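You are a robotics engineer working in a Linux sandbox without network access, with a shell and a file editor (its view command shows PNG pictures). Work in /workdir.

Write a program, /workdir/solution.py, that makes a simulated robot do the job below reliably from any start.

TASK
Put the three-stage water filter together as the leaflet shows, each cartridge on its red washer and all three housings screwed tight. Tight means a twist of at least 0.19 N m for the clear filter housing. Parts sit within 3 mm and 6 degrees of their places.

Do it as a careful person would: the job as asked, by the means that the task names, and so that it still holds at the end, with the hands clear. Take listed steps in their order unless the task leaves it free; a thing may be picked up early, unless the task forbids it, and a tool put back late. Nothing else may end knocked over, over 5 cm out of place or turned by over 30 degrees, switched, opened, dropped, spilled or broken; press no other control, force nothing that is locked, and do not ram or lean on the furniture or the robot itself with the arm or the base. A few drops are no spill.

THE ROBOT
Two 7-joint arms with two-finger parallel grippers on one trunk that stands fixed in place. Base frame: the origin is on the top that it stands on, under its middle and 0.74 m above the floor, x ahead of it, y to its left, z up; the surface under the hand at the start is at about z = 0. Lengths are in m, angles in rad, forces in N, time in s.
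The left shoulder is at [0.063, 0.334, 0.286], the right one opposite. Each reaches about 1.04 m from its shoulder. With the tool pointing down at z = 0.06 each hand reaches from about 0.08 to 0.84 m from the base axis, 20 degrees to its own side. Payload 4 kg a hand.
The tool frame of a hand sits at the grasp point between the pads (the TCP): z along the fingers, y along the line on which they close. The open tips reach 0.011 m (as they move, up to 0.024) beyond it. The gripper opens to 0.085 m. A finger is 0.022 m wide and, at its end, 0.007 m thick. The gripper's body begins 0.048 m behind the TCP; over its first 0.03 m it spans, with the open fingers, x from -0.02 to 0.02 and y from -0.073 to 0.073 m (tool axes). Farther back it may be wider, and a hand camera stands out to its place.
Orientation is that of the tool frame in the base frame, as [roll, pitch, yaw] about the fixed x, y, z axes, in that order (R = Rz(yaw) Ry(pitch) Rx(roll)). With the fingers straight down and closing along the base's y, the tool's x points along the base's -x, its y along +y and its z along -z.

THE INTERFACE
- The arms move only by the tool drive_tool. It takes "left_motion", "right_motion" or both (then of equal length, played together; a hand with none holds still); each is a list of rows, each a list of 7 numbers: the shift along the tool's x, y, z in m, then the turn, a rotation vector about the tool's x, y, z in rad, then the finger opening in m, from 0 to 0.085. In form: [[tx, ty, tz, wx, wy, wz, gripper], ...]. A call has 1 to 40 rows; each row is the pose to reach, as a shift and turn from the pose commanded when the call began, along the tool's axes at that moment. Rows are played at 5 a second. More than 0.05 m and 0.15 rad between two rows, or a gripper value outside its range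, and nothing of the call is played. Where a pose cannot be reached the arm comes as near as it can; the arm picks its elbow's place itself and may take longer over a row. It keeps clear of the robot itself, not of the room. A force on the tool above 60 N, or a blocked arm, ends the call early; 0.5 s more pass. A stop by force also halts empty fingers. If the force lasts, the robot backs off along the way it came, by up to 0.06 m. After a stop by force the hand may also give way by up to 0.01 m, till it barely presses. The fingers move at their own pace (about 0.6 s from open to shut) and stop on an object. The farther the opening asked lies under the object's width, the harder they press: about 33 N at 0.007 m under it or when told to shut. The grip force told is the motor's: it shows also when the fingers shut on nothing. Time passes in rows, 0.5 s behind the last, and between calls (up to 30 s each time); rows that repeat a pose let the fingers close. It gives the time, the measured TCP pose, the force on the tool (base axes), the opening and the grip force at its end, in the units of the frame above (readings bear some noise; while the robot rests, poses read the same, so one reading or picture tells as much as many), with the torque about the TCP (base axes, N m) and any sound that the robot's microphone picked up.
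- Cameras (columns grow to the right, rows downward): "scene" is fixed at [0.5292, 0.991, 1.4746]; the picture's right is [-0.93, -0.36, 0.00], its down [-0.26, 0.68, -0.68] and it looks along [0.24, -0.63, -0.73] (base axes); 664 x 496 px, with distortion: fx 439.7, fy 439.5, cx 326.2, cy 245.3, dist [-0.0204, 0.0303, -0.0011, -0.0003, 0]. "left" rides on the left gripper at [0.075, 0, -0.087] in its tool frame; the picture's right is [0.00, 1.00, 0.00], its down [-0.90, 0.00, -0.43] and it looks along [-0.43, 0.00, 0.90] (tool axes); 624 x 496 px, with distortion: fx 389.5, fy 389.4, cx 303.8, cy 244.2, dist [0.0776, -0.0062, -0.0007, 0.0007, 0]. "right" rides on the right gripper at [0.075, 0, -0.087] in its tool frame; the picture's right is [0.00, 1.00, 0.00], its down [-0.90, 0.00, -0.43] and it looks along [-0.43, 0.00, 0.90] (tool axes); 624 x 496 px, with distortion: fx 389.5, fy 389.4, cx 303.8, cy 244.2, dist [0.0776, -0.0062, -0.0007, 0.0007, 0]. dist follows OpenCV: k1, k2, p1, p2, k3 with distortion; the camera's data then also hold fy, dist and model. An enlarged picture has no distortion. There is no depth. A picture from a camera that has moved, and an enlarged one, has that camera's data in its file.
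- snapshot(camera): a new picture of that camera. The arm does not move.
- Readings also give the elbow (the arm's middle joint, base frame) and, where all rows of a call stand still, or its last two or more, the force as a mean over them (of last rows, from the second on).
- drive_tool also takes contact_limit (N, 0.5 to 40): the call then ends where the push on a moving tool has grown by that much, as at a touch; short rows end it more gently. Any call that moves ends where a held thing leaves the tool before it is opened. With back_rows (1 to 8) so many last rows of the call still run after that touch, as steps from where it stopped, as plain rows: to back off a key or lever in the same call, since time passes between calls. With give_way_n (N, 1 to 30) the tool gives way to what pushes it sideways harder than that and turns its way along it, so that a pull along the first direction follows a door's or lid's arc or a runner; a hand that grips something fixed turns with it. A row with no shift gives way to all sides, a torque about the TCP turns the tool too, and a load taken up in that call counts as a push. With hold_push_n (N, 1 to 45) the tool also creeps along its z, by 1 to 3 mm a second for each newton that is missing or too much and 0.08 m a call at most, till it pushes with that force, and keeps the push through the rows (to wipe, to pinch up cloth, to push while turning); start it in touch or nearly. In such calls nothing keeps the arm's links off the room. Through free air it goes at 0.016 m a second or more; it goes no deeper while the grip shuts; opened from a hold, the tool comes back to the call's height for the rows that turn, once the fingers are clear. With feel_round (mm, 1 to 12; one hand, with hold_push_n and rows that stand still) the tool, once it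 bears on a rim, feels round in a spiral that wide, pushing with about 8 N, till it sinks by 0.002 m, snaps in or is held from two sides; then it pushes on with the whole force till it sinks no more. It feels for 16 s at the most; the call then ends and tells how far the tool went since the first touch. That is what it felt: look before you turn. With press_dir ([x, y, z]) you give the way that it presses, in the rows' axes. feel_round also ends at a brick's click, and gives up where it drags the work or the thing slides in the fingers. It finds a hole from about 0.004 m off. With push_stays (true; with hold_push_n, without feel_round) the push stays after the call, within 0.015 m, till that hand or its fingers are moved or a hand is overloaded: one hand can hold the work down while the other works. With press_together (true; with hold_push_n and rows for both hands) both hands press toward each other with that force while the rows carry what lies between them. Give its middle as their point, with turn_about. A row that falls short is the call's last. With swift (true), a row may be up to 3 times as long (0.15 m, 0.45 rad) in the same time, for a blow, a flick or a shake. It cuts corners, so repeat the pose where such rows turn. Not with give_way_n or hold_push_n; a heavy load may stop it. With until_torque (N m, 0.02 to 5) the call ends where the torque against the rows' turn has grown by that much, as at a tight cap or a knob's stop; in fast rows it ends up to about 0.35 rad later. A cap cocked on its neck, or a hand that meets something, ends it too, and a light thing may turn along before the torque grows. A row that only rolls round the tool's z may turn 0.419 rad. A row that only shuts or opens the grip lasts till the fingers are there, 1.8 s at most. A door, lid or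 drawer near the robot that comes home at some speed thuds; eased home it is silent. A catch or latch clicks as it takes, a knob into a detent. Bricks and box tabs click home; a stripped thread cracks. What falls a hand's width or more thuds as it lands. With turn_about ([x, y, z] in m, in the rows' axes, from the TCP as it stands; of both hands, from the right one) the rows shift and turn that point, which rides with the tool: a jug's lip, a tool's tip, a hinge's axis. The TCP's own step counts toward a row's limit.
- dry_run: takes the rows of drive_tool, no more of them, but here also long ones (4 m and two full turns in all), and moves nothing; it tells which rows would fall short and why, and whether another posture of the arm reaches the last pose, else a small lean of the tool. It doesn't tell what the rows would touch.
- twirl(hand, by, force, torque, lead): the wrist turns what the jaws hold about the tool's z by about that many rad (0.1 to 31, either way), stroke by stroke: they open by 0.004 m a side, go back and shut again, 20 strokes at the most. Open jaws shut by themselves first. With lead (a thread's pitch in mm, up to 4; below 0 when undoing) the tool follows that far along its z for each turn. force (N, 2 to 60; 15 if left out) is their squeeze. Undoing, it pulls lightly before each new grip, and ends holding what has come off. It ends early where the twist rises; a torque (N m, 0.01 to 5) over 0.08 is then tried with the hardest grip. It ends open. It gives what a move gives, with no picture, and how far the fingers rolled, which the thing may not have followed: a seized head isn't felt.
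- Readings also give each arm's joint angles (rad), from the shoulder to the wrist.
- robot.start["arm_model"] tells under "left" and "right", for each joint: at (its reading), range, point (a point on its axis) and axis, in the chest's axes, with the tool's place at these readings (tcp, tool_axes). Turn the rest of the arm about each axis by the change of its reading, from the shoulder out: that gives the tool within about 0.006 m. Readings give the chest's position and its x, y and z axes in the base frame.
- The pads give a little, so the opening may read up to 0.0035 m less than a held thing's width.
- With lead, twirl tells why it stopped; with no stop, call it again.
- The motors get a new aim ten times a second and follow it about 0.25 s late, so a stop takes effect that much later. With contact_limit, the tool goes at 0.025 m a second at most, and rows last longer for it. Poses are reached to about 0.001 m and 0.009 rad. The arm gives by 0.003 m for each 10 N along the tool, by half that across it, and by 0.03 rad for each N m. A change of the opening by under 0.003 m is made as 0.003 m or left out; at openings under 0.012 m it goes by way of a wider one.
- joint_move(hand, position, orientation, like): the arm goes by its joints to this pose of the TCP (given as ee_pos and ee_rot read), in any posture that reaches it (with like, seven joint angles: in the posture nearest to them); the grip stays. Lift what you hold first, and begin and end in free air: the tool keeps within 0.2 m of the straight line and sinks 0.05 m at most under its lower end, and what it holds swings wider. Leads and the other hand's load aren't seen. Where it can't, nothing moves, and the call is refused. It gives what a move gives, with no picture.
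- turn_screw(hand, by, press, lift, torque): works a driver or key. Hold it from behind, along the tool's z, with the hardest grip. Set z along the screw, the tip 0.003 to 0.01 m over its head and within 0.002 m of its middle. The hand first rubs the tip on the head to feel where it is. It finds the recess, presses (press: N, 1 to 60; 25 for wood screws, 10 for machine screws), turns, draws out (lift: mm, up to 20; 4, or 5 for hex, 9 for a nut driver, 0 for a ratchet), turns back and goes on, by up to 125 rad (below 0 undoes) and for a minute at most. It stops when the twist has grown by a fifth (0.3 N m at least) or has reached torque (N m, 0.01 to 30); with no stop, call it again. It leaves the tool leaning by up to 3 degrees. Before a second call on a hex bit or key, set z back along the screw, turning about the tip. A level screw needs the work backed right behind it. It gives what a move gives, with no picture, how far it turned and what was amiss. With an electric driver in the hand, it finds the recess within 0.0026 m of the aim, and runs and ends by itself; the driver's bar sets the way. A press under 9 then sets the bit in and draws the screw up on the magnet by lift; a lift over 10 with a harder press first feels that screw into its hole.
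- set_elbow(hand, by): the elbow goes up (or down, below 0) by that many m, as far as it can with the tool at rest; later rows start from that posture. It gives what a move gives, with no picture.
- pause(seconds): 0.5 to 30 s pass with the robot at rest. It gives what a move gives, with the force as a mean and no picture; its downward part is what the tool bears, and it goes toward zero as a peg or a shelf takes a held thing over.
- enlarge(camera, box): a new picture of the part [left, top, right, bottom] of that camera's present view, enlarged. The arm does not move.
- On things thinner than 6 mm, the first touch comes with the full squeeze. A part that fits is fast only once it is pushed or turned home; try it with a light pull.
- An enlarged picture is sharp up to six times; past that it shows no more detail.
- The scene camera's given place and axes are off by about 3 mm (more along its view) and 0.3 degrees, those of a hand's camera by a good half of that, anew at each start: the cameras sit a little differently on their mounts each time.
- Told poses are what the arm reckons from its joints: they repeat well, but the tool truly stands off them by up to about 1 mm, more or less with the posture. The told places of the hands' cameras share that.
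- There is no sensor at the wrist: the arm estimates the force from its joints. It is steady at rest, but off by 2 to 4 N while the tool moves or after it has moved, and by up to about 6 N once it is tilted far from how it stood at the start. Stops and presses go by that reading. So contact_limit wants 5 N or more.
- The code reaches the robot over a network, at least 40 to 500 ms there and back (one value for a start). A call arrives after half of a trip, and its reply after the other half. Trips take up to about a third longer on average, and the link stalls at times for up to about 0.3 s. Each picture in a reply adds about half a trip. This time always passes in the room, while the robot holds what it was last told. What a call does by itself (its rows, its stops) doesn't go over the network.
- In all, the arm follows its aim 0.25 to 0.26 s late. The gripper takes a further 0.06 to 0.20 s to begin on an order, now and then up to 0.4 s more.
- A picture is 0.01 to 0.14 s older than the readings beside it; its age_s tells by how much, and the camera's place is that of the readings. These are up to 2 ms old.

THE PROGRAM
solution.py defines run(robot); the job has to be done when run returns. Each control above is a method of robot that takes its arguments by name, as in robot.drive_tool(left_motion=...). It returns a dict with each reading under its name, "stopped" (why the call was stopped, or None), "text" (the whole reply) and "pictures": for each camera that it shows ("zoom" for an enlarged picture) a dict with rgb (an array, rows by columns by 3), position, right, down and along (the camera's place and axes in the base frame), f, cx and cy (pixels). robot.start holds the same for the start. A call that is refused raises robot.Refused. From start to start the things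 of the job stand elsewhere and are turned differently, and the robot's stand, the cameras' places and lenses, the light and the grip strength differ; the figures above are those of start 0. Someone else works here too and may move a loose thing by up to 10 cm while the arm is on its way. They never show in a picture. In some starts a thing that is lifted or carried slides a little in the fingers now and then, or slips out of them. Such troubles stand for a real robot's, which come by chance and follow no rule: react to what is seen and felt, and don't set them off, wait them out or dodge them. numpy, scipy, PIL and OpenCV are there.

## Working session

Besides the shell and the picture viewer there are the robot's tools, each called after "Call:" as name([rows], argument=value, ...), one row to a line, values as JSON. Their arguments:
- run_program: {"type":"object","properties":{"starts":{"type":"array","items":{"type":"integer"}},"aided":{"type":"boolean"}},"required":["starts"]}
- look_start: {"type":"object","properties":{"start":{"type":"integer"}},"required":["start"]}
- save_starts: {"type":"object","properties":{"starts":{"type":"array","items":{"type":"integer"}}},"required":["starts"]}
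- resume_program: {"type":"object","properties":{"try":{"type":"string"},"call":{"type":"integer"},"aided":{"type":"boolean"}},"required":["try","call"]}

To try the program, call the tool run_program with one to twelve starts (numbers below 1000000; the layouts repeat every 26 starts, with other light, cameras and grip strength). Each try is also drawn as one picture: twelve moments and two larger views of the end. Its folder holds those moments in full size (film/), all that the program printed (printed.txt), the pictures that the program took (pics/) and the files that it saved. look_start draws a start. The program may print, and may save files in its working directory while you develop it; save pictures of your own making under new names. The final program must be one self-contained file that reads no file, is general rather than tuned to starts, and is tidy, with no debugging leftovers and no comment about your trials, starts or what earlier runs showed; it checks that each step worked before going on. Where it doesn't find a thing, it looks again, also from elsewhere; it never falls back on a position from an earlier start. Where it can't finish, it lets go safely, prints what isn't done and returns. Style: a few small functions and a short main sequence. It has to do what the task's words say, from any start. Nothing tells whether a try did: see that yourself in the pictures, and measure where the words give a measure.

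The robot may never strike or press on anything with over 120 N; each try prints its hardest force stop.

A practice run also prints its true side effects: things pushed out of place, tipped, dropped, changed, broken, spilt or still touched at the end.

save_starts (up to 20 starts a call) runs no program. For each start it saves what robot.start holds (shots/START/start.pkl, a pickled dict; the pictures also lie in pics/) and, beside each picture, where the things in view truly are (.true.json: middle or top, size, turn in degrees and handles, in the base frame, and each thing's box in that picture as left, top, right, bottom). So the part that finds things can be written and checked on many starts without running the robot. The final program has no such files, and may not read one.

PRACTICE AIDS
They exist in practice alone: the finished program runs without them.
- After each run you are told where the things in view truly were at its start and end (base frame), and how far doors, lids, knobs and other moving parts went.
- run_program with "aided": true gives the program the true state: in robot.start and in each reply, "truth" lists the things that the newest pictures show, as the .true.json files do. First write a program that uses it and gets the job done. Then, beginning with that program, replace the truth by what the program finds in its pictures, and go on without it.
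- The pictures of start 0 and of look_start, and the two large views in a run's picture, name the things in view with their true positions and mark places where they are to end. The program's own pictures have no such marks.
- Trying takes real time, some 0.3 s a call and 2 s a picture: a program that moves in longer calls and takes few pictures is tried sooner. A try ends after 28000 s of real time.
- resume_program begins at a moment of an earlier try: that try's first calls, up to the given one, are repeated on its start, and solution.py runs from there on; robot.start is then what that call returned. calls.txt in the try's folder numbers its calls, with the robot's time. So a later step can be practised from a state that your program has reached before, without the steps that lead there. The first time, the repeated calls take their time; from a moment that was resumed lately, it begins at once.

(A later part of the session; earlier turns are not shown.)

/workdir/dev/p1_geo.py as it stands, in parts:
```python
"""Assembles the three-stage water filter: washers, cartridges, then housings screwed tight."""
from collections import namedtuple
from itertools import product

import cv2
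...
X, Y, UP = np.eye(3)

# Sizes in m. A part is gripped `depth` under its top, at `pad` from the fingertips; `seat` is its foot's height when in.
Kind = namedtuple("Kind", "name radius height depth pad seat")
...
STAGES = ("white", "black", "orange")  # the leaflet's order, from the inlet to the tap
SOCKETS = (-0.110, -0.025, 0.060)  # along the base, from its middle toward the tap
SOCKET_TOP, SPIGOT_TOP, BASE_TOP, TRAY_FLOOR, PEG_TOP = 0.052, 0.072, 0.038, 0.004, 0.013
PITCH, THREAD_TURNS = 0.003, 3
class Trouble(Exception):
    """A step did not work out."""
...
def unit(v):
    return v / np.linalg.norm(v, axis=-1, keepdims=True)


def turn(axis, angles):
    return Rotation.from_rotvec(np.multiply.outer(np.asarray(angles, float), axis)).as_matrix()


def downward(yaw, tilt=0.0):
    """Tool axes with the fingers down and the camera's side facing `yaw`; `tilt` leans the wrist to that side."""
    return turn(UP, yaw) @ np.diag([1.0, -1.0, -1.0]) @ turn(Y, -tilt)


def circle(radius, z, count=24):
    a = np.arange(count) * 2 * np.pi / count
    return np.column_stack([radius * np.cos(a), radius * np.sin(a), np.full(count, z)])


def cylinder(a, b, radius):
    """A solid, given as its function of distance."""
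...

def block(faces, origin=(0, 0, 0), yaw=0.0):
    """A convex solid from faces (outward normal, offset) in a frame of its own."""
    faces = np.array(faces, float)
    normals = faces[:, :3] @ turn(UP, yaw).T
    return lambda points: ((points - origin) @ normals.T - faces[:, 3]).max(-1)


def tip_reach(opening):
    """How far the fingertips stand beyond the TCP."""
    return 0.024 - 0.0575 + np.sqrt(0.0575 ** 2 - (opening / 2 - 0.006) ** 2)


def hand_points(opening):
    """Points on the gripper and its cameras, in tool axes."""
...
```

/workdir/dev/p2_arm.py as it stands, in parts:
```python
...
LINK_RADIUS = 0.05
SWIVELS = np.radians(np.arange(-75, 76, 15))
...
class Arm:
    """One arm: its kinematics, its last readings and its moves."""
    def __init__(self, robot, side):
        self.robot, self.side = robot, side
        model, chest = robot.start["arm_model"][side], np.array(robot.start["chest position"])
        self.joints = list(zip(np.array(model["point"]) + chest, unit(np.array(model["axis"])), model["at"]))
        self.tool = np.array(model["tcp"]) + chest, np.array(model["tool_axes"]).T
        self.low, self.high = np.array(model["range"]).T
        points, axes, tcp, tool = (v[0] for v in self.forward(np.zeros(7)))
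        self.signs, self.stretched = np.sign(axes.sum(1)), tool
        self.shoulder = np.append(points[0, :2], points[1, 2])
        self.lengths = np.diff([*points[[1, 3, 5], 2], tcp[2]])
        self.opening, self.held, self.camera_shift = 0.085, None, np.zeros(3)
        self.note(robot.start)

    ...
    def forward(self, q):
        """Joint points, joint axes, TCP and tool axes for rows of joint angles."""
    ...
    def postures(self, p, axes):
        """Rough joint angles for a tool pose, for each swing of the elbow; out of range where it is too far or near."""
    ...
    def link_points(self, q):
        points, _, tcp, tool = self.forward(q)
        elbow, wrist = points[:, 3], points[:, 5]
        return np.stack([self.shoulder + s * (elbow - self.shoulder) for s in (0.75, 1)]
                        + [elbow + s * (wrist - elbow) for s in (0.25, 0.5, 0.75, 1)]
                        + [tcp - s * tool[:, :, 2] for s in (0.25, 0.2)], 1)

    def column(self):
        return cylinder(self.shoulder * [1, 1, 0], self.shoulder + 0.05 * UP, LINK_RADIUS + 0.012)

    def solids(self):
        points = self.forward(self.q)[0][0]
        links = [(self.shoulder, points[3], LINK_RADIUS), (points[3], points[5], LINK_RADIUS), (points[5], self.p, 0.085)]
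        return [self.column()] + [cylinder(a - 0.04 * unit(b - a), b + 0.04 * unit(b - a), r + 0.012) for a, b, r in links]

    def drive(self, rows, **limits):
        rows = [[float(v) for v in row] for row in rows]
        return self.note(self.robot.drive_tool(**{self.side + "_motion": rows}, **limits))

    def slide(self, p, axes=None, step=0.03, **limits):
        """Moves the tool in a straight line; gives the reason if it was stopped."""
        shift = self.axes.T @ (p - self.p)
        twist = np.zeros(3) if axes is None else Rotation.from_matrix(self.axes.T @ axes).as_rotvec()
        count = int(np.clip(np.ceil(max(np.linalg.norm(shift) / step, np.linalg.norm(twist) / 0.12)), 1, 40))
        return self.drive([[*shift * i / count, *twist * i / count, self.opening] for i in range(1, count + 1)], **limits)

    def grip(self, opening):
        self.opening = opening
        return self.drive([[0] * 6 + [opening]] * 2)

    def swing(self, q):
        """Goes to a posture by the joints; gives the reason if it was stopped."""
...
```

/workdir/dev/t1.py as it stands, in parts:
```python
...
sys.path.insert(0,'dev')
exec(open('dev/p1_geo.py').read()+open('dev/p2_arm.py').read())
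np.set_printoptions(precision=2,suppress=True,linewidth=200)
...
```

```bash
cd /workdir/dev
cat > p3_plan.py <<'E'


# ---------------------------------------------------------------- what stands where

@dataclass(eq=False)
class Part:
    kind: Kind
    foot: np.ndarray
    colour: str = ""
    axis: np.ndarray = field(default_factory=UP.copy)

    def solid(self):
        return cylinder(self.foot, self.foot + self.kind.height * self.axis, self.kind.radius)


def beyond(point, direction):
    """The room past a point, which the robot has not looked at; it may use a little more beside its shoulders."""
    normal, offset = -direction, -point @ direction
    return [block([[*normal, offset - 0.04]]), block([[*normal, offset], [-1, 0, 0, -0.18]])]


class Bench:
    """The base and the leaflet as (x, y, yaw), the loose parts, and the (kind, stage) of those that are fitted."""

    def __init__(self, base, leaflet, loose):
        self.base, self.leaflet, self.loose, self.fitted = base, leaflet, loose, []
        housings, others = (np.mean([part.foot for part in loose if (part.kind is HOUSING) == flag], 0) * [1, 1, 0]
                            for flag in (True, False))
        row = unit(others - housings)
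        self.limits = beyond(others + 0.24 * row, row) + beyond(housings - 0.33 * row, -row)

    def seat(self, kind, stage):
        return placed(self.base, np.array([SOCKETS[stage], 0, kind.seat]))

    def solids(self, part=None, stage=None):
        """Everything to keep clear of, but for one loose part or what stands on one socket."""
        plate = box([-0.16, -0.055, 0], [0.16, 0.055, BASE_TOP])
        tap = box([0.125, -0.063, 0], [0.139, 0.028, 0.213])
        leaflet = [[1, 0, 0, 0.215], [-1, 0, 0, 0.215], [0, -0.876, 0.483, 0.089], [0, 0.985, 0.171, 0.1], [0, 0, 1, 0.27]]
        stacks = [cylinder(self.seat(WASHER, s) * [1, 1, 0], self.seat(WASHER, s) + 0.02 * UP, 0.024) for s in range(3) if s != stage]
        stacks += [Part(kind, self.seat(kind, s)).solid() for kind, s in self.fitted if s != stage]
        return ([block([[0, 0, 1, 0]]), block(plate, self.base), block(tap, self.base), block(leaflet, self.leaflet)]
                + stacks + self.limits + MAST + [other.solid() for other in self.loose if other is not part])


# ---------------------------------------------------------------- planning

MAST = [cylinder([0.02, 0, 0], [0.02, 0, 0.1], 0.065), cylinder([0.005, 0, 0.08], [-0.165, 0, 0.85], 0.03)]
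YAWS = np.radians(np.arange(0, 360, 15))
LIFT = 0.12
Stance = namedtuple("Stance", "cost axes q")


def gaps(arm, q, solids):
    """For each posture and solid, the gap to the arm, its hand and its load."""
    _, _, p, axes = arm.forward(q)
    links, riders = arm.link_points(q), p[:, None] + arm.body() @ axes.transpose(0, 2, 1)
    return np.column_stack([np.minimum(solid(links).min(1) - LINK_RADIUS, solid(riders).min(1)) for solid in solids])


def route(arm, goal, solids):
    """Postures that lead from the present one to the goal in straight, free joint moves."""
    need = np.minimum(0.025, gaps(arm, np.array([arm.q, goal]), solids).min(0) - 0.003)

    def free(a, b):
        q = np.linspace(a, b, 3 + int(np.abs(b - a) @ [30, 30, 20, 20, 12, 12, 4]))
        return all((gaps(arm, part, solids) >= need).all() for part in (q[::6], q))

    if free(arm.q, goal):
        return [goal]
    random = np.random.default_rng(0)
    for spread, count in product((0.15, 0.3, 0.5, 0.8), (1, 2)):
        shares = np.sort(random.random((300, count, 1)), 1)
        vias = arm.q + shares * (goal - arm.q) + random.normal(0, spread, (300, count, 7))
        usable = (arm.slack(vias) > 0.05).all(1) & (gaps(arm, vias.reshape(-1, 7), solids) >= need).reshape(300, -1).all(1)
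        paths = [np.vstack([arm.q, via, goal]) for via in vias[usable]]
        for path in sorted(paths, key=lambda path: np.linalg.norm(np.diff(path, axis=0), axis=1).sum())[:60]:
            if all(free(a, b) for a, b in zip(path, path[1:])):
                return list(path[1:])
    raise Trouble(f"no free way for the {arm.side} arm")


def travel(arm, goal, solids):
    """Takes the arm along a free route, in pieces short enough for joint_move to run them straight."""
    start = arm.q
    for end in route(arm, goal, solids + [arm.column()] + arm.other.solids()):
        pieces = int(np.ceil(max(np.abs(end - start)[:6].max(), 1e-3) / 0.9))
        for q in np.linspace(start, end, pieces + 1)[1:]:
            stopped = arm.swing(q)
            if stopped:
                raise Trouble(f"the {arm.side} arm was stopped on its way ({stopped})")
        start = end


def best_stance(arm, poses, solids, near):
    """The best way for the arm to pass through these tool poses, with its posture at the first; None if there is none."""
    q = np.array([arm.postures(p, axes) for p, axes in poses])
    slack = np.minimum(arm.slack(q).min(0), np.abs(q[..., 5]).min(0) + 0.1)
    steady = (np.abs(np.diff(q[..., :6], axis=0)) < 0.9).all((0, 2)) & (np.abs(np.diff(q[..., 6], axis=0)) < 2).all(0)
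    usable = np.flatnonzero((slack > 0.06) & steady)
    if not len(usable):
        return None
    links = arm.link_points(q[:, usable].reshape(-1, 7)).reshape(len(poses), len(usable), -1, 3)
    gap = np.min([solid(links).min((0, 2)) for solid in solids + [arm.other.column()]], 0) - LINK_RADIUS
    cost = (6 * np.maximum(0.35 - slack[usable], 0) + 30 * np.maximum(0.05 - gap, 0) + 0.4 * np.abs(SWIVELS[usable % len(SWIVELS)])
            + np.abs(q[0, usable] - near) @ [0.1, 0.1, 0.1, 0.1, 0.1, 0.1, 0.05] + np.where(gap > 0.01, 0, np.inf))
    best = cost.argmin()
    return Stance(cost[best], poses[0][1], q[0, usable[best]]) if gap[best] > 0.01 else None


def clearance(points, p, axes, solids):
    return min(solid(p + points @ axes.T).min() for solid in solids)


def grasp_place(kind, foot, axes, axis=UP):
    """Where the TCP is when the hand, turned to `axes`, holds a part that has its foot there."""
    return foot + (kind.height - kind.depth) * axis - (tip_reach(2 * kind.radius) - kind.pad) * axes[:, 2]


def peek_place(kind, seat, axes):
    """Where the TCP is when the camera sees a socket past the part that the hand holds over it."""
    side = unit(axes[:, 0] * [1, 1, 0])
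    return grasp_place(kind, seat, axes) + kind.entry * UP - (0.035 + 0.08 * max(axes[:, 2] @ side, 0)) * side


def work_stance(arm, kind, places, tilt, solids, near):
    """The best stance of this tilt for going through places(axes), the last of which is the one of the work."""
    hand, stances = hand_points(2 * kind.radius + kind.play), []
    for yaw in YAWS:
        axes = downward(yaw, tilt)
        way = places(axes)
        load = part_points(kind) - grasp_place(kind, 0, axes)
        gap = min([clearance(hand, way[-1], axes, solids[1:] + [arm.column(), arm.other.column()])]
                  + [clearance(np.vstack([hand, load @ axes]), p, axes, solids) for p in way[:-1]])
        stance = gap > 0.003 and best_stance(arm, [(p, axes) for p in way], solids, near)
        if stance:
            stances.append(stance._replace(cost=stance.cost + 150 * max(0.012 - gap, 0) + 10 * max(0.04 - gap, 0)))
    return min(stances, key=lambda stance: stance.cost, default=None)


def pick_stance(arm, bench, part, tilt):
    def places(axes):
        return [grasp_place(part.kind, part.foot, axes) + rise * UP for rise in (LIFT, 0)]
    return work_stance(arm, part.kind, places, tilt, bench.solids(part), arm.q)


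def fit_stance(arm, bench, part, stage, tilt, near):
    def places(axes):
        peek = peek_place(part.kind, seat, axes)
        return [peek + 0.04 * UP, peek, grasp_place(part.kind, seat, axes)]
    seat = bench.seat(part.kind, stage)
    return work_stance(arm, part.kind, places, tilt, bench.solids(part, stage), near)


def choose_grasp(arms, bench, part, stage):
    """The arm, tilt and stance for picking a part up so that the same grasp can fit it."""
    best = (np.inf, None, None, None)
    for tilt, arm in product(np.radians([0, 10, -10, 20, -20, 30, -30, -40]), arms):
        extra = 3 * abs(tilt)
        pick = extra < best[0] and pick_stance(arm, bench, part, tilt)
        fit = pick and extra + pick.cost < best[0] and fit_stance(arm, bench, part, stage, tilt, pick.q)
        if fit and extra + pick.cost + fit.cost < best[0]:
            best = (extra + pick.cost + fit.cost, arm, tilt, pick)
    if best[1] is None:
        raise Trouble(f"neither arm can take the {part.kind.name} to its socket")
    return best[1:]
E
python3 - <<'E'
import re
s=open('p1_geo.py').read()
s=s.replace("from collections import namedtuple\n","from collections import namedtuple\nfrom dataclasses import dataclass, field\n")
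a=s.index("# Sizes in m.");b=s.index("STAGES")
s=s[:a]+'''# Sizes in m. A part is gripped `depth` under its top and `pad` from the fingertips, which come down `play` wider than it.
# Its foot is at the height `seat` when it rests on its socket, and passes over all that is there `entry` higher up.
Kind = namedtuple("Kind", "name radius height depth pad play seat entry")
WASHER = Kind("washer", 0.020, 0.005, 0.0025, 0.004, 0.010, 0.052, 0.035)
CARTRIDGE = Kind("cartridge", 0.020, 0.100, 0.015, 0.015, 0.018, 0.057, 0.028)
HOUSING = Kind("housing", 0.028, 0.122, 0.015, 0.015, 0.018, 0.049, 0.123)
'''+s[b:]
a=s.index("def block");b=s.index("def tip_reach")
s=s[:a]+'''def placed(pose, points):
    """Points of a thing that stands on the table at (x, y, yaw), in the robot's frame."""
    return points @ turn(UP, pose[2]).T + [pose[0], pose[1], 0]


def box(low, high):
    return np.column_stack([np.vstack([np.eye(3), -np.eye(3)]), np.append(high, np.negative(low))])


def block(faces, pose=(0, 0, 0)):
    """A convex solid from faces (outward normal, offset), standing at (x, y, yaw)."""
    faces = np.array(faces, float)
    normals = faces[:, :3] @ turn(UP, pose[2]).T
    return lambda points: ((points - [pose[0], pose[1], 0]) @ normals.T - faces[:, 3]).max(-1)


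def part_points(kind):
    return np.vstack([circle(kind.radius, z, 12) for z in np.linspace(0, kind.height, 2 + int(kind.height / 0.05))])


'''+s[b:]
open('p1_geo.py','w').write(s)
s=open('p2_arm.py').read()
s=s.replace("self.opening, self.held, self.camera_shift = 0.085, None, np.zeros(3)","self.opening, self.load, self.other, self.camera_shift = 0.085, np.zeros((0, 3)), None, np.zeros(3)")
s=s.replace("    def column(self):","    def body(self):\n        return np.vstack([hand_points(self.width), self.load])\n\n    def column(self):")
open('p2_arm.py','w').write(s)
E
cat > t2.py <<'E'
import pickle,numpy as np,sys,time
exec(''.join(open('/workdir/dev/'+f).read() for f in('p1_geo.py','p2_arm.py','p3_plan.py')))
np.set_printoptions(precision=2,suppress=True,linewidth=200)
L=pickle.load(open('/workdir/dev/layouts.pkl','rb'))
class R: pass
def world(s):
    r=R();r.start=pickle.load(open(f'/workdir/shots/{s}/start.pkl','rb'))
    arms=[Arm(r,k) for k in('left','right')];arms[0].other,arms[1].other=arms[1],arms[0]
    T=L[s];g=lambda k:[t for t in T if k in t['name']]
    pose=lambda t:np.array([*t['centre'][:2],np.radians(t['yaw'])])
    w=pose(g('white sed')[0]);loose=[]
    for x,c in((0,'white'),(0.07,'black'),(-0.07,'orange')):
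        loose+=[Part(CARTRIDGE,placed(w,np.array([x,0,0.004])),c),Part(WASHER,placed(w,np.array([x,-0.093,0.013])))]
    h=pose(g('housing tray')[0])
    for x,y in((-0.062,-0.045),(0.062,-0.045),(0,0.045)):loose.append(Part(HOUSING,placed(h,np.array([x,y,0.004]))))
    return arms,Bench(pose(g('base')[0]),pose(g('leaflet')[0]),loose)
if __name__=='__main__':
  for s in map(int,sys.argv[1:]):
    arms,b=world(s);t0=time.time();out=[]
    for kind in(WASHER,CARTRIDGE,HOUSING):
        for st in range(3):
            ps=[p for p in b.loose if p.kind is kind and p.colour in('',STAGES[st])]
            part=min(ps,key=lambda p:np.linalg.norm(p.foot-b.seat(kind,st)))
            try:
                arm,tilt,pick=choose_grasp(arms,b,part,st);fit=fit_stance(arm,b,part,st,tilt,pick.q)
                out.append(f'{arm.side[0]}{np.degrees(tilt):+.0f}:{pick.cost:.1f}/{fit.cost:.1f}');arm.q=fit.q
            except Trouble as e: out.append('FAIL')
            b.loose.remove(part);b.fitted.append((kind,st))
    print(s,' '.join(out),f'{time.time()-t0:.0f}s',flush=True)
E
(python3 t2.py $(seq 0 2 25) > /tmp/a.txt & python3 t2.py $(seq 1 2 25) > /tmp/b.txt; wait); sort -n /tmp/a.txt /tmp/b.txt
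```

```text
0 r+0:0.5/0.4 r+0:0.4/0.5 r+10:0.4/1.2 r+0:0.2/0.2 r+0:0.1/0.3 r+0:0.2/0.7 r+0:0.1/0.2 r+0:0.2/0.5 r+10:0.5/0.8 3s
1 r-10:0.7/0.5 r-10:0.3/1.5 r-20:0.5/1.9 r+0:0.2/0.3 l+0:0.7/0.5 l+20:0.7/1.1 r-20:1.3/0.4 r+20:0.4/0.4 r+30:0.2/0.8 7s
2 l-10:0.9/0.6 l+20:0.8/0.8 r-20:0.4/2.0 l+10:0.5/0.6 l+0:0.9/0.4 r+10:0.3/0.5 l-30:0.3/0.4 r+20:0.2/0.9 r+10:0.3/1.4 8s
3 l+10:0.6/0.4 l+20:0.4/0.7 r-20:0.5/2.1 r+0:0.2/0.4 l+0:0.4/0.4 l+10:0.9/0.7 r-20:1.6/0.4 r+20:0.4/0.6 r+20:0.3/1.4 7s
4 l-10:0.8/0.4 r-10:0.5/1.8 r-20:0.3/2.1 r+0:0.2/0.5 l+0:0.4/0.5 l+20:0.7/1.0 r-30:0.9/0.4 r+20:0.4/0.6 r+30:0.2/1.3 8s
5 l+30:1.8/1.0 l+30:0.8/1.1 l-30:0.6/1.6 l-10:0.8/0.3 l+20:0.5/0.7 l+10:0.2/2.2 r+0:0.6/0.2 r+10:0.1/0.5 r+20:0.9/0.6 7s
6 r-10:0.8/0.4 r-10:0.2/1.7 r-20:0.3/2.1 r+0:0.2/0.3 l+0:0.7/0.5 l+20:0.6/1.0 r+20:1.0/0.4 r+20:0.3/0.6 r+10:0.3/2.1 8s
7 l-40:1.5/1.6 l-40:0.8/1.4 l-40:0.4/1.4 r-40:0.6/0.2 r-30:0.2/0.4 l+10:0.3/1.1 r-10:0.4/0.7 r+10:0.2/0.6 l+0:0.2/2.4 8s
8 l-10:0.8/0.4 r-10:0.4/1.6 r-20:0.3/2.1 r+0:0.2/0.3 l+0:0.4/0.5 l+20:0.7/0.9 r-30:0.7/0.5 r+20:0.4/0.4 r+30:0.3/1.0 8s
9 r+0:0.7/0.7 r-10:0.4/1.4 r-20:0.4/1.9 r+0:0.2/0.1 l+0:0.5/0.5 l+10:1.0/0.7 r+20:1.8/0.5 r+20:0.3/0.4 r+20:0.2/1.1 8s
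10 l-10:0.6/0.4 l+20:0.6/0.7 r-20:0.4/2.5 r+0:0.2/0.5 l+0:0.4/0.5 l+20:0.4/1.1 r-30:0.5/0.5 r+20:0.4/0.7 r+20:0.3/1.6 8s
11 l+10:0.6/0.3 l+20:0.4/0.7 r-20:0.5/2.1 r+0:0.2/0.6 l+0:0.4/0.5 l+10:0.6/0.8 r-30:1.5/0.5 r+20:0.5/0.7 r+30:0.3/1.2 8s
12 r+0:0.8/0.3 r+0:0.3/0.3 r+10:0.2/1.0 r+0:0.6/0.1 r+0:0.2/0.3 r+0:0.4/0.6 l+0:0.3/0.4 l+0:0.4/0.4 l+0:0.2/0.5 4s
13 l-10:0.8/0.4 r-10:0.4/1.7 r-20:0.3/2.1 r+0:0.2/0.4 l+0:0.4/0.5 l+20:0.7/1.1 r-30:1.1/0.5 r+20:0.5/0.6 r+20:0.3/1.7 8s
14 l-10:0.8/0.4 r-10:0.5/1.7 r-20:0.3/2.0 r+0:0.2/0.6 l+0:0.4/0.5 r-20:0.2/1.4 r-30:1.4/0.5 r+20:0.5/0.6 r+30:0.3/0.9 8s
15 l-10:0.8/0.4 l+10:2.0/0.5 r-20:0.5/2.5 r+0:0.2/0.7 l+0:0.4/0.5 l+20:0.4/1.1 r-20:1.1/0.3 r+20:0.4/0.7 r+20:0.3/1.9 9s
16 l+10:0.6/0.4 l+20:0.7/0.7 r-20:0.5/2.3 r+0:0.2/0.7 l+0:0.4/0.5 l+20:0.4/1.1 r-20:1.4/0.4 r+20:0.4/0.7 r+10:0.4/2.2 9s
17 r-10:0.7/0.4 r-10:0.4/1.7 r-20:0.5/2.2 r+0:0.2/0.3 l+0:0.5/0.5 l+20:0.5/0.9 r+20:1.8/0.4 r+20:0.3/0.6 r+30:0.3/1.1 8s
18 l+30:1.8/2.0 l+30:0.9/1.6 l-30:0.8/1.3 l-20:0.4/1.2 r-30:0.3/0.4 l+10:0.2/0.9 r-10:0.4/0.5 r-10:0.4/0.5 l+0:0.2/1.9 8s
19 l-40:1.4/1.5 l-30:1.0/1.5 l-30:0.6/1.5 l-20:0.4/1.3 l-30:0.2/0.6 l+10:0.3/1.4 r-10:0.3/0.6 r-10:0.4/0.5 l+0:0.6/2.2 8s
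20 l+10:0.6/0.4 l+20:0.7/0.7 r-20:0.5/2.2 r+0:0.2/0.6 l+0:0.4/0.5 l+20:0.4/1.1 r-30:1.2/0.4 r+20:0.5/0.6 r+20:0.3/1.4 8s
21 l+30:1.7/1.4 l+30:0.8/1.4 l-20:0.6/1.6 l-20:0.4/0.6 l+30:0.3/0.3 l+10:0.2/1.4 r-10:0.3/0.6 r-10:0.4/0.5 l+10:0.6/1.8 8s
22 l+10:0.7/0.4 l+20:0.9/0.7 r-20:0.7/1.8 r+0:0.2/0.1 l+0:0.4/0.5 l+20:0.4/1.1 r-20:1.1/0.4 r+10:0.5/0.7 r+20:0.3/1.2 8s
23 l-10:0.8/0.4 r-10:0.4/1.7 r-20:0.3/2.2 r+0:0.2/0.3 l+0:0.4/0.5 l+20:0.6/1.1 r-30:1.5/0.5 r+20:0.5/0.6 r+20:0.3/1.4 9s
24 r-10:0.8/0.4 r-10:0.3/1.7 r-20:0.5/2.3 r+0:0.2/0.2 l+0:0.6/0.5 l+20:0.6/1.1 r-30:0.7/0.5 r+20:0.4/0.6 r+20:0.3/1.5 9s
25 l+10:0.6/0.4 l+20:0.7/0.7 r-20:0.5/2.3 r+0:0.2/0.5 l+0:0.3/0.5 l+10:0.7/0.9 r-20:1.3/0.4 r+20:0.4/0.7 r+20:0.3/1.6 9s
```

```bash
cd /workdir/dev; python3 - <<'E'
s=open('p2_arm.py').read()
s=s.replace('''    def solids(self):
        points = self.forward(self.q)[0][0]
        links = [(self.shoulder, points[3], LINK_RADIUS), (points[3], points[5], LINK_RADIUS), (points[5], self.p, 0.085)]
''','''    def solids(self, q):
        points, _, tcp, _ = (v[0] for v in self.forward(q))
        links = [(self.shoulder, points[3], LINK_RADIUS), (points[3], points[5], LINK_RADIUS), (points[5], tcp, 0.085)]
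''')
open('p2_arm.py','w').write(s)
s=open('p3_plan.py').read()
a=s.index("def travel");b=s.index("def best_stance")
s=s[:a]+'''def follow_route(arm, goal, solids):
    """Takes the arm along a free route, in pieces short enough for joint_move to run them straight."""
    start = arm.q
    for end in route(arm, goal, solids + [arm.column()] + arm.other.solids(arm.other.q)):
        pieces = int(np.ceil(max(np.abs(end - start)[:6].max(), 1e-3) / 0.9))
        for q in np.linspace(start, end, pieces + 1)[1:]:
            stopped = arm.swing(q)
            if stopped:
                raise Trouble(f"the {arm.side} arm was stopped on its way ({stopped})")
        start = end


def park(arm, solids, swept):
    """Takes an arm up, and out of the space that the other one sweeps."""
    options = []
    for x, y, yaw in product((0.25, 0.4, 0.52), (0.12, 0.25, 0.4, 0.55, 0.66), YAWS[::6]):
        stance = best_stance(arm, [(np.array([x, y * np.sign(arm.shoulder[1]), 0.4]), downward(yaw))], solids, arm.q)
        if stance and gaps(arm, stance.q, solids).min() > 0.01:
            options.append((stance.cost - 20 * min(gaps(arm, stance.q, swept).min(), 0.2), stance.q))
    if options:
        follow_route(arm, min(options, key=lambda option: option[0])[1], solids)


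def travel(arm, goal, solids):
    swept = [solid for q in np.linspace(arm.q, goal, 4)[1:] for solid in arm.solids(q)]
    if gaps(arm.other, arm.other.q, swept).min() < 0.06:
        park(arm.other, solids, swept)
    follow_route(arm, goal, solids)


'''+s[b:]
s+='''

def choose_strokes(arms, bench, stage):
    """The arm that screws a housing down, the angle of its strokes and the stance at which they begin."""
    solids, options = bench.solids(stage=stage), []
    p = grasp_place(HOUSING, bench.seat(HOUSING, stage), downward(0))
    for arm in arms:
        near = solids + [arm.column(), arm.other.column()]
        gap = np.array([clearance(hand_points(2 * HOUSING.radius + HOUSING.play), p, downward(yaw), near) for yaw in YAWS])
        for steps, first in product((10, 8, 6, 4), range(len(YAWS))):
            sweep = first - np.arange(steps + 1)
            poses = [(p + 0.06 * UP, downward(YAWS[first]))] + [(p, downward(YAWS[i])) for i in sweep[::2]]
            stance = gap[sweep].min() > 0.003 and best_stance(arm, poses, solids, arm.q)
            if stance:
                options.append((stance.cost + 8 / steps + 150 * max(0.01 - gap[sweep].min(), 0), arm, steps * YAWS[1], stance))
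    if not options:
        raise Trouble("neither arm can turn the housing")
    return min(options, key=lambda option: option[0])[1:]
'''
open('p3_plan.py','w').write(s)
s=open('t2.py').read()
s=s.replace("            b.loose.remove(part);b.fitted.append((kind,st))\n","""            b.loose.remove(part);b.fitted.append((kind,st))
            if kind is HOUSING:
                try:
                    arm,stroke,stance=choose_strokes(arms,b,st);out.append(f'[{arm.side[0]}{np.degrees(stroke):.0f}:{stance.cost:.1f}]');arm.q=stance.q
                except Trouble: out.append('[FAIL]')
""").replace("for kind in(WASHER,CARTRIDGE,HOUSING):","b.fitted=[(k,i) for k in (WASHER,CARTRIDGE) for i in range(3)];b.loose=[p for p in b.loose if p.kind is HOUSING]\n    for kind in(HOUSING,):")
open('t3.py','w').write(s)
E
(python3 t3.py $(seq 0 2 25) > /tmp/a.txt & python3 t3.py $(seq 1 2 25) > /tmp/b.txt; wait); sort -n /tmp/a.txt /tmp/b.txt
```

```text
0 r+0:0.3/0.3 [r150:0.1] r+0:0.2/0.5 [r120:0.1] r+10:0.4/0.8 [r60:0.1] 3s
1 r-30:0.6/0.7 [l150:0.4] r+20:0.4/0.4 [l120:0.1] r+30:0.2/0.8 [l60:0.1] 4s
2 l-30:0.5/0.4 [l150:0.6] r-20:0.2/0.6 [l120:0.2] r+10:0.5/1.5 [l60:0.1] 3s
3 r-30:1.0/0.5 [l150:0.3] r+20:0.5/0.6 [l120:0.1] r+20:0.3/1.4 [l60:0.1] 4s
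4 r-30:0.8/0.5 [l150:0.3] r+20:0.5/0.6 [l120:0.1] r+30:0.2/1.3 [l90:0.1] 4s
5 r+0:0.6/0.2 [r150:0.1] r+10:0.1/0.5 [r120:0.1] r+20:0.9/0.6 [r90:0.2] 4s
6 r+20:0.9/0.4 [r150:0.2] r+10:0.3/1.1 [l120:0.4] r+10:0.3/2.0 [l90:0.1] 4s
7 r-10:0.3/0.7 [r120:1.0] r+10:0.3/0.6 [r120:0.2] l+10:0.4/1.9 [r90:0.1] 4s
8 r-30:0.5/0.5 [l150:0.3] r+20:0.4/0.4 [l90:0.1] r+30:0.3/1.0 [l60:0.1] 4s
9 r-30:1.1/0.7 [r150:0.3] r+20:0.3/0.4 [l120:0.3] r+20:0.2/1.1 [l90:0.1] 3s
10 r-30:0.4/0.5 [l150:0.4] r+20:0.4/0.7 [l120:0.1] r+20:0.3/1.6 [l90:1.0] 4s
11 r-30:1.5/0.5 [l150:0.4] r+20:0.5/0.7 [l120:0.1] r+30:0.3/1.2 [l60:0.1] 3s
12 l+0:0.3/0.4 [l150:0.1] l+0:0.4/0.4 [l120:0.1] l+0:0.1/0.6 [l60:0.1] 2s
13 r-30:0.9/0.5 [l150:0.4] r+20:0.5/0.6 [l120:0.1] r+20:0.3/1.7 [l90:0.1] 4s
14 r-30:1.4/0.5 [l150:0.3] r+20:0.5/0.6 [l120:0.1] r+30:0.3/0.9 [l60:0.1] 3s
15 r+20:0.9/0.4 [l150:0.3] r+20:0.3/0.7 [l120:0.1] r+20:0.3/1.9 [l90:1.0] 4s
16 r-30:0.7/0.7 [l150:0.3] r+20:0.5/0.7 [l120:0.1] r+10:0.4/2.2 [l90:0.1] 4s
17 r-30:1.1/0.7 [r150:0.3] r+20:0.3/0.6 [l90:0.3] r+30:0.2/1.1 [l60:0.1] 3s
18 r-10:0.4/0.5 [r150:0.4] r+10:0.3/0.6 [r120:0.1] l+0:0.4/1.8 [r60:0.1] 4s
19 r-10:0.3/0.6 [r150:1.9] r-10:0.5/0.5 [r120:0.1] l+0:0.4/2.1 [r60:0.1] 4s
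20 r-30:1.1/0.5 [l150:0.3] r+20:0.5/0.6 [l120:0.1] r+20:0.3/1.4 [l90:0.1] 4s
21 r-10:0.3/0.6 [l150:1.9] r-10:0.4/0.5 [r120:0.1] l+10:0.3/1.7 [r90:0.1] 4s
22 r-30:0.5/0.6 [r150:0.3] r+10:0.3/0.7 [l120:0.3] r+20:0.3/1.2 [l60:0.1] 4s
23 r-30:1.4/0.5 [l150:0.3] r+20:0.5/0.6 [l120:0.1] r+20:0.3/1.4 [l60:0.1] 4s
24 r-30:0.5/0.5 [l150:0.3] r+20:0.4/0.6 [l120:0.1] r+20:0.3/1.5 [l60:0.1] 4s
25 r-30:0.5/0.5 [l150:0.3] r+20:0.5/0.7 [l120:0.1] r+20:0.3/1.6 [l60:0.1] 4s
```

```bash
cd /workdir/dev; python3 - <<'E'
s=open('p3_plan.py').read()
s=s.replace("clearance(hand_points(2 * HOUSING.radius + HOUSING.play), p, downward(yaw), near)","clearance(hand_points(STROKE_OPENING), p, downward(yaw), near)")
s=s.replace("LIFT = 0.12\n","LIFT = 0.12\nSTROKE_OPENING = 0.066\n")
s=s.replace("150 * max(0.01 - gap[sweep].min(), 0)","150 * max(0.007 - gap[sweep].min(), 0)")
open('p3_plan.py','w').write(s)
E
cat > p5_task.py <<'E'


# ---------------------------------------------------------------- the job

def survey(arms, solids, x):
    """Pictures of the table from above, with each hand rolled to four sides."""
    views = []
    for arm in sorted(arms, key=lambda arm: abs(arm.p[1])):
        q = best_stance(arm, [(np.array([x, 0.57 * arm.shoulder[1], 0.39]), downward(0))], MAST, arm.q).q
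        rolls = np.sort((q[6] + YAWS[::6] + np.pi) % (2 * np.pi) - np.pi).clip(-2.9, 2.9)
        for roll in rolls if arm.q[6] < 0 else rolls[::-1]:
            follow_route(arm, np.append(q[:6], roll), solids)
            views.append(look(arm, "survey"))
    return views


def glide(arm, p, axes=None):
    stopped = arm.slide(p, axes)
    if stopped:
        raise Trouble(f"the {arm.side} hand was stopped ({stopped})")


def lower(arm, p):
    """Lowers the hand till it is there or touches something; gives the height that it fell short by."""
    arm.slide(p, step=0.004, contact_limit=8)
    return arm.p[2] - p[2]


def holds(arm, kind):
    return abs(arm.width - 2 * kind.radius) < 0.006


def pick(arm, bench, part, stance):
    kind, planned = part.kind, part.foot
    arm.grip(2 * kind.radius + kind.play)
    travel(arm, stance.q, bench.solids())
    for rise in (LIFT, kind.depth + kind.pad + 0.015):
        glide(arm, grasp_place(kind, part.foot, stance.axes) + rise * UP, stance.axes)
        part.foot = find_part(look(arm, ("pick", kind.name, rise)), part)
        if np.linalg.norm(part.foot - planned) > 0.012:
            raise Trouble(f"the {kind.name} has been moved")
    p = grasp_place(kind, part.foot, stance.axes)
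    glide(arm, p + (kind.depth + kind.pad + 0.01) * UP, stance.axes)
    if lower(arm, p) > 0.003:
        raise Trouble(f"the fingers do not get round the {kind.name}")
    arm.grip(2 * kind.radius - 0.012)
    log("gripped", arm.width, arm.p - p)
    if not holds(arm, kind):
        raise Trouble(f"the fingers missed the {kind.name}")
    arm.load = (part_points(kind) + part.foot - arm.p) @ arm.axes
    bench.loose.remove(part)
    glide(arm, arm.p + LIFT * UP)


def place(arm, bench, part, stage, tilt):
    kind = part.kind
    stance = fit_stance(arm, bench, part, stage, tilt, arm.q)
    travel(arm, stance.q, bench.solids())
    glide(arm, peek_place(kind, bench.seat(kind, stage), stance.axes), stance.axes)
    view = look(arm, ("peek", kind.name, stage))
    seat, offset = find_seat(view, bench, kind, stage), arm.p - find_load(view, arm, part)
    log("in hand", (offset - grasp_place(kind, 0, arm.axes)) @ arm.axes, arm.width)
    glide(arm, seat + offset + kind.entry * UP, stance.axes)
    glide(arm, seat + offset + (kind.entry - 0.003) * UP, stance.axes)
    short = lower(arm, seat + offset - 0.002 * UP) - 0.002
    log("lowered", kind.name, stage, short, arm.p - seat - offset)
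    if short > (0.012 if kind is WASHER else 0.004):
        raise Trouble(f"the {kind.name} does not go onto its socket")
    arm.grip(2 * kind.radius + kind.play)
    arm.load = np.zeros((0, 3))
    glide(arm, arm.p + 0.09 * UP)
    check_fitted(look(arm, ("check", kind.name, stage)), bench, kind, stage)
    bench.fitted.append((kind, stage))


def roll_rows(angle, step, opening, lead=0.0):
    count = int(np.ceil(abs(angle) / step))
    return [[0, 0, a * lead / (2 * np.pi), 0, 0, a, opening] for a in np.arange(1, count + 1) * angle / count]


def screw(arms, bench, stage):
    arm, stroke, stance = choose_strokes(arms, bench, stage)
    log("screw", arm.side, np.degrees(stroke))
    arm.grip(STROKE_OPENING)
    travel(arm, stance.q, bench.solids())
    glide(arm, grasp_place(HOUSING, bench.seat(HOUSING, stage), stance.axes) + 0.06 * UP, stance.axes)
    p = grasp_place(HOUSING, find_seat(look(arm, ("screw", stage)), bench, HOUSING, stage), stance.axes)
    glide(arm, p + 0.04 * UP, stance.axes)
    if lower(arm, p) > 0.003:
        raise Trouble("the fingers do not get round the housing")
    turned, shut, tight = 0.0, 2 * HOUSING.radius - 0.012, False
    while not tight and turned < (THREAD_TURNS + 2) * 2 * np.pi:
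        arm.grip(shut)
        log(" grip", round(arm.width, 4), FORCE[arm.side], arm.twist, arm.p - p)
        first = arm.q[6], arm.axes
        stopped = arm.drive(roll_rows(stroke, 0.2, shut, PITCH), until_torque=0.45)
        angle = (Rotation.from_matrix(first[1].T @ arm.axes).as_rotvec()[2] + 0.2) % (2 * np.pi) - 0.2
        turned += angle
        log(" stroke", round(angle, 2), round(turned, 2), arm.twist, FORCE[arm.side], stopped and stopped[:60])
        while stopped and not tight and angle < stroke + 0.1:
            arm.drive(roll_rows(0.035, 0.035, shut, PITCH))
            angle += 0.035
            log("  nudge", arm.twist)
            tight = arm.twist > 0.45
        arm.grip(STROKE_OPENING)
        if not tight:
            arm.drive([[*(p - arm.p) @ arm.axes, *row[3:]] for row in roll_rows(-angle, 0.4, STROKE_OPENING)])
    glide(arm, arm.p + 0.07 * UP)
    look(arm, ("screwed", stage))
    if not tight:
        raise Trouble("the housing does not come tight")


def fit(arms, bench, kind, stage):
    parts = [part for part in bench.loose if part.kind is kind and part.colour in ("", STAGES[stage])]
    part = min(parts, key=lambda part: np.linalg.norm(part.foot - bench.seat(kind, stage)))
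    arm, tilt, stance = choose_grasp(arms, bench, part, stage)
    log("==", kind.name, stage, arm.side, round(np.degrees(tilt)))
    pick(arm, bench, part, stance)
    place(arm, bench, part, stage, tilt)


def job(robot):
    arms = [Arm(robot, "left"), Arm(robot, "right")]
    arms[0].other, arms[1].other = arms[::-1]
    for arm in arms:
        arm.slide(arm.p + np.clip(0.36 - arm.p[2], 0, 0.06) * UP)
    bench = find_bench(survey(arms, [block([[0, 0, 1, 0.28]])] + MAST + beyond(0.33 * Y, Y) + beyond(-0.33 * Y, -Y), 0.33))
    for kind, stage in [*product((WASHER, CARTRIDGE), range(3)), *product([HOUSING], (2, 1, 0))]:
        for attempt in range(3):
            try:
                fit(arms, bench, kind, stage)
                break
            except Trouble as trouble:
                log("TROUBLE", trouble)
                if "moved" not in str(trouble):
                    raise
        if kind is HOUSING:
            screw(arms, bench, stage)
E
cat > aid.py <<'E'


import pickle, traceback
np.set_printoptions(precision=4, suppress=True, linewidth=200)
META, FORCE, CLOCK = [], {}, [0]
_note = Arm.note
def note(self, reply):
    FORCE[self.side] = np.array(reply[self.side + "_force"]); CLOCK[0] = reply["time"]
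    return _note(self, reply)
Arm.note = note
def log(*a): print(f"{CLOCK[0]:.0f}", *[round(x, 4) if isinstance(x, float) else x for x in a])
def look(arm, tag):
    r = arm.robot.snapshot(camera=arm.side)
    arm.note(r)
    META.append(dict(tag=tag, side=arm.side, p=arm.p, axes=arm.axes, width=arm.width, truth=r.get("truth"), q=arm.q))
    return META[-1]
NAMES = {"washer": WASHER, " cartridge": CARTRIDGE, "filter housing": HOUSING}
def true_parts(view):
    return [Part(k, np.array([*t["centre"][:2], t["foot_top_z"][0]]), t["name"].split()[0] if k is CARTRIDGE else "")
            for t in view["truth"] for n, k in NAMES.items() if n in t["name"]]
def true_pose(views, name):
    t = [t for v in views for t in v["truth"] if name in t["name"]][0]
    return np.array([*t["centre"][:2], np.radians(t["yaw"])])
def find_bench(views):
    loose = []
    for p in [p for v in views for p in true_parts(v)]:
        if all(np.linalg.norm(p.foot - o.foot) > 0.02 for o in loose): loose.append(p)
    log("parts", len(loose))
    return Bench(true_pose(views, "base"), true_pose(views, "leaflet"), loose)
def find_part(view, part):
    c = [p.foot for p in true_parts(view) if p.kind is part.kind and p.colour == part.colour]
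    if not c: raise Trouble("not in view")
    return min(c, key=lambda f: np.linalg.norm(f - part.foot))
def find_seat(view, bench, kind, stage):
    pose = true_pose([view], "base")
    if np.abs(pose - bench.base).max() > 0.001: log("base changed", pose - bench.base)
    bench.base = pose
    return bench.seat(kind, stage)
def find_load(view, arm, part):
    guess = Part(part.kind, arm.p - grasp_place(part.kind, 0, arm.axes), part.colour)
    foot = find_part(view, guess)
    log("load", [(t["tilt"], t["foot_top_z"]) for t in view["truth"] if np.linalg.norm(np.array(t["centre"][:2]) - foot[:2]) < 0.002])
    if np.linalg.norm(foot - guess.foot) > 0.03: raise Trouble("lost")
    return foot
def check_fitted(view, bench, kind, stage):
    seat = bench.seat(kind, stage)
    c = [p.foot - seat for p in true_parts(view) if p.kind is kind]
    log("fitted", min(c, key=np.linalg.norm) if c else None)
def run(robot):
    try: job(robot); log("DONE")
    except Exception: log(traceback.format_exc()[-600:])
    pickle.dump(META, open("meta.pkl", "wb"))
    print(" " * 2000)
E
cat p1_geo.py p2_arm.py p3_plan.py p5_task.py aid.py > ../solution.py; python3 -c "import ast;ast.parse(open('/workdir/solution.py').read())"
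```

```text
(no output)
```

Call:
run_program(starts=[1], aided=true)

```text
start 1: the program ran to its end; ended at 8 s after 5 calls; force stops 0; side effects: none; picture: runs/014_start1/film.png
truly, at the start (base frame, m): water filter base middle [0.23, -0.198, 0.106], turned -93.0 degrees; red sealing washer middle [0.132, 0.185, 0.016], turned -90.0 degrees; red sealing washer middle [0.132, 0.045, 0.016], turned -90.0 degrees; white sediment cartridge middle [0.225, 0.115, 0.054], turned -90.0 degrees; black carbon cartridge middle [0.225, 0.045, 0.054], turned -90.0 degrees; orange resin cartridge middle [0.225, 0.185, 0.054], turned -90.0 degrees; clear filter housing middle [0.27, -0.512, 0.065], turned -82.0 degrees; clear filter housing middle [0.19, -0.586, 0.065], turned -82.0 degrees; water filter leaflet middle [0.491, -0.27, 0.133], turned -94.0 degrees; housing tray middle [0.225, -0.518, 0.007], turned -82.0 degrees
truly, at the end (base frame, m): water filter base middle [0.23, -0.198, 0.106], turned -93.0 degrees; red sealing washer middle [0.132, 0.185, 0.016], turned -90.0 degrees; red sealing washer middle [0.132, 0.045, 0.016], turned -90.0 degrees; white sediment cartridge middle [0.225, 0.115, 0.054], turned -90.0 degrees; black carbon cartridge middle [0.225, 0.045, 0.054], turned -90.0 degrees; orange resin cartridge middle [0.225, 0.185, 0.054], turned -90.0 degrees; clear filter housing middle [0.27, -0.512, 0.065], turned -82.0 degrees; clear filter housing middle [0.19, -0.586, 0.065], turned -82.0 degrees; rack crank middle [0.3, 0.39, 0.492], turned to 0.0 degrees (shut 0.0, open 1080.0); water filter leaflet middle [0.491, -0.27, 0.133], turned -94.0 degrees; cartridge tray middle [0.18, 0.115, 0.01], turned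 -90.0 degrees; housing tray middle [0.225, -0.518, 0.007], turned -82.0 degrees
truly, parts that move: rack crank turns from 0 (shut) to 1080 (open) degrees: 0 at the start, 0 to 0 on the way, 0 at the end
~~~~~^^^^^^^^^^^^^^^^^^^^^^^^^^^^^^^^^^^^^^^^^^^^^^^^^^^^^^^^^^^^^^^^^^^^^^^^^^^^^^^^^^^^^^^^^^^^^
  File "solution.py", line 430, in survey
    views.append(look(arm, "survey"))
                 ~~~~^^^^^^^^^^^^^^^
  File "solution.py", line 570, in look
    arm.note(r)
    ~~~~~~~~^^^
  File "solution.py", line 564, in note
    FORCE[self.side] = np.array(reply[self.side + "_force"]); CLOCK[0] = reply["time"]
                                ~~~~~^^^^^^^^^^^^^^^^^^^^^^
KeyError: 'left_force'
```

```bash
cd /workdir/dev; sed -i '/^    arm.note(r)$/d' aid.py; cat p1_geo.py p2_arm.py p3_plan.py p5_task.py aid.py > ../solution.py
```

```text
(no output)
```

Call:
run_program(starts=[1], aided=true)

```text
start 1: the program ran to its end; ended at 69 s after 37 calls; force stops 0; side effects: filter seal2 is still touched; picture: runs/015_start1/film.png
truly, at the start (base frame, m): water filter base middle [0.23, -0.198, 0.106], turned -93.0 degrees; red sealing washer middle [0.132, 0.185, 0.016], turned -90.0 degrees; red sealing washer middle [0.132, 0.045, 0.016], turned -90.0 degrees; white sediment cartridge middle [0.225, 0.115, 0.054], turned -90.0 degrees; black carbon cartridge middle [0.225, 0.045, 0.054], turned -90.0 degrees; orange resin cartridge middle [0.225, 0.185, 0.054], turned -90.0 degrees; clear filter housing middle [0.27, -0.512, 0.065], turned -82.0 degrees; clear filter housing middle [0.19, -0.586, 0.065], turned -82.0 degrees; water filter leaflet middle [0.491, -0.27, 0.133], turned -94.0 degrees; housing tray middle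 [0.225, -0.518, 0.007], turned -82.0 degrees
truly, at the end (base frame, m): water filter base middle [0.23, -0.198, 0.106], turned -93.0 degrees; red sealing washer middle [0.132, 0.185, 0.016], turned -90.0 degrees; red sealing washer middle [0.132, 0.115, 0.016], turned -90.0 degrees; red sealing washer middle [0.236, -0.087, 0.071], turned -157.0 degrees; white sediment cartridge middle [0.225, 0.115, 0.054], turned -90.0 degrees; black carbon cartridge middle [0.225, 0.045, 0.054], turned -90.0 degrees; orange resin cartridge middle [0.225, 0.185, 0.054], turned -90.0 degrees; clear filter housing middle [0.172, -0.463, 0.065], turned -82.0 degrees; clear filter housing middle [0.27, -0.512, 0.065], turned -82.0 degrees; clear filter housing middle [0.19, -0.586, 0.065], turned -82.0 degrees; cartridge tray middle [0.18, 0.115, 0.01], turned -90.0 degrees; rack crank middle [0.3, 0.39, 0.492], turned to 0.0 degrees (shut 0.0, open 1080.0); water filter leaflet middle [0.491, -0.27, 0.133], turned -94.0 degrees; housing tray middle [0.225, -0.518, 0.007], turned -82.0 degrees
truly, parts that move: rack crank turns from 0 (shut) to 1080 (open) degrees: 0 at the start, 0 to 0 on the way, 0 at the end
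call last):
  File "solution.py", line 605, in run
    try: job(robot); log("DONE")
         ~~~^^^^^^^
  File "solution.py", line 549, in job
    fit(arms, bench, kind, stage)
    ~~~^^^^^^^^^^^^^^^^^^^^^^^^^^
  File "solution.py", line 537, in fit
    place(arm, bench, part, stage, tilt)
    ~~~~~^^^^^^^^^^^^^^^^^^^^^^^^^^^^^^^
  File "solution.py", line 485, in place
    raise Trouble(f"the {kind.name} does not go onto its socket")
<run_path>.Trouble: the washer does not go onto its socket
```

```bash
cd /workdir; cut -c1-200 runs/015_start1/printed.txt | grep -v '^ *$' | head -150
```

```text
43 parts 9
43 == washer 0 right -10
57 gripped 0.04 [-0.0005  0.0003 -0.0001]
64 load [(1, [0.087, 0.093])]
64 in hand [-0.0005  0.0002  0.0002] 0.0396
69 lowered washer 0 0.0164 [0.0005 0.001  0.0164]
69 TROUBLE the washer does not go onto its socket
69 Traceback (most recent call last):
  File "solution.py", line 605, in run
    try: job(robot); log("DONE")
         ~~~^^^^^^^
  File "solution.py", line 549, in job
    fit(arms, bench, kind, stage)
    ~~~^^^^^^^^^^^^^^^^^^^^^^^^^^
  File "solution.py", line 537, in fit
    place(arm, bench, part, stage, tilt)
    ~~~~~^^^^^^^^^^^^^^^^^^^^^^^^^^^^^^^
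  File "solution.py", line 485, in place
    raise Trouble(f"the {kind.name} does not go onto its socket")
<run_path>.Trouble: the washer does not go onto its socket
```

```bash
cd /workdir/dev; tail -5 ../runs/015_start1/calls.txt; cat > e9.py <<'E'

def job(robot):
    robot.start.setdefault("chest position",[0,0,0.2857])
    arm=Arm(robot,'right');arm.opening=0.028
    log(arm.p,FORCE['right'])
    r=robot.drive_tool(right_motion=[[0,0,0,0,0,0,0.028]]*5,hold_push_n=10,feel_round=3,press_dir=(arm.axes.T@-UP).tolist())
    arm.note(r);log(r['text'][:420]);log(arm.p,FORCE['right'])
    log([t for t in look(arm,'x')['truth'] if 'washer' in t['name']][-1])
    arm.grip(0.05);arm.slide(arm.p+0.05*UP)
    log([t for t in look(arm,'x')['truth'] if 'washer' in t['name']][-1])
E
cat p1_geo.py p2_arm.py p3_plan.py p5_task.py aid.py e9.py > ../solution.py
```

```text
33 64.4 s drive_tool
34 64.6 s snapshot
35 65.8 s drive_tool
36 66.6 s drive_tool
37 68.6 s drive_tool
```

Call:
resume_program(try="015_start1", call=37, aided=true)

```text
start 1: the program ran to its end; ended at 76 s after 5 calls; force stops 0; side effects: none; picture: runs/016_start1/film.png
truly, at the start (base frame, m): water filter base middle [0.23, -0.198, 0.106], turned -93.0 degrees; red sealing washer middle [0.132, 0.185, 0.016], turned -90.0 degrees; red sealing washer middle [0.132, 0.045, 0.016], turned -90.0 degrees; white sediment cartridge middle [0.225, 0.115, 0.054], turned -90.0 degrees; black carbon cartridge middle [0.225, 0.045, 0.054], turned -90.0 degrees; orange resin cartridge middle [0.225, 0.185, 0.054], turned -90.0 degrees; clear filter housing middle [0.27, -0.512, 0.065], turned -82.0 degrees; clear filter housing middle [0.19, -0.586, 0.065], turned -82.0 degrees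; water filter leaflet middle [0.491, -0.27, 0.133], turned -94.0 degrees; housing tray middle [0.225, -0.518, 0.007], turned -82.0 degrees
truly, at the end (base frame, m): water filter base middle [0.23, -0.198, 0.106], turned -93.0 degrees; red sealing washer middle [0.132, 0.185, 0.016], turned -90.0 degrees; red sealing washer middle [0.236, -0.088, 0.055], turned -157.0 degrees; white sediment cartridge middle [0.225, 0.115, 0.054], turned -90.0 degrees; black carbon cartridge middle [0.225, 0.045, 0.054], turned -90.0 degrees; orange resin cartridge middle [0.225, 0.185, 0.054], turned -90.0 degrees; clear filter housing middle [0.27, -0.512, 0.065], turned -82.0 degrees; clear filter housing middle [0.19, -0.586, 0.065], turned -82.0 degrees; rack crank middle [0.3, 0.39, 0.492], turned to 0.0 degrees (shut 0.0, open 1080.0); cartridge tray middle [0.18, 0.115, 0.01], turned -90.0 degrees; water filter leaflet middle [0.491, -0.27, 0.133], turned -94.0 degrees
truly, parts that move: rack crank turns from 0 (shut) to 1080 (open) degrees: 0 at the start, 0 to 0 on the way, 0 at the end
1.546, -2.053]
left_elbow: [0.053, 0.338, 0.7059]
right_ee_pos: [0.2353, -0.0844, 0.0755]
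right_ee_rot: [3.127, -0.174, -1.313]
right_fo
73 [ 0.2353 -0.0844  0.0755] [-0.2  1.   2.1]
73 {'name': 'red sealing washer', 'centre': [0.236, -0.088, 0.058], 'size': [0.04, 0.038, 0.005], 'yaw': -157.0, 'tilt': 0, 'foot_top_z': [0.055, 0.061]}
76 {'name': 'red sealing washer', 'centre': [0.236, -0.088, 0.055], 'size': [0.04, 0.038, 0.005], 'yaw': -157.0, 'tilt': 0, 'foot_top_z': [0.052, 0.057]}
76 DONE
```

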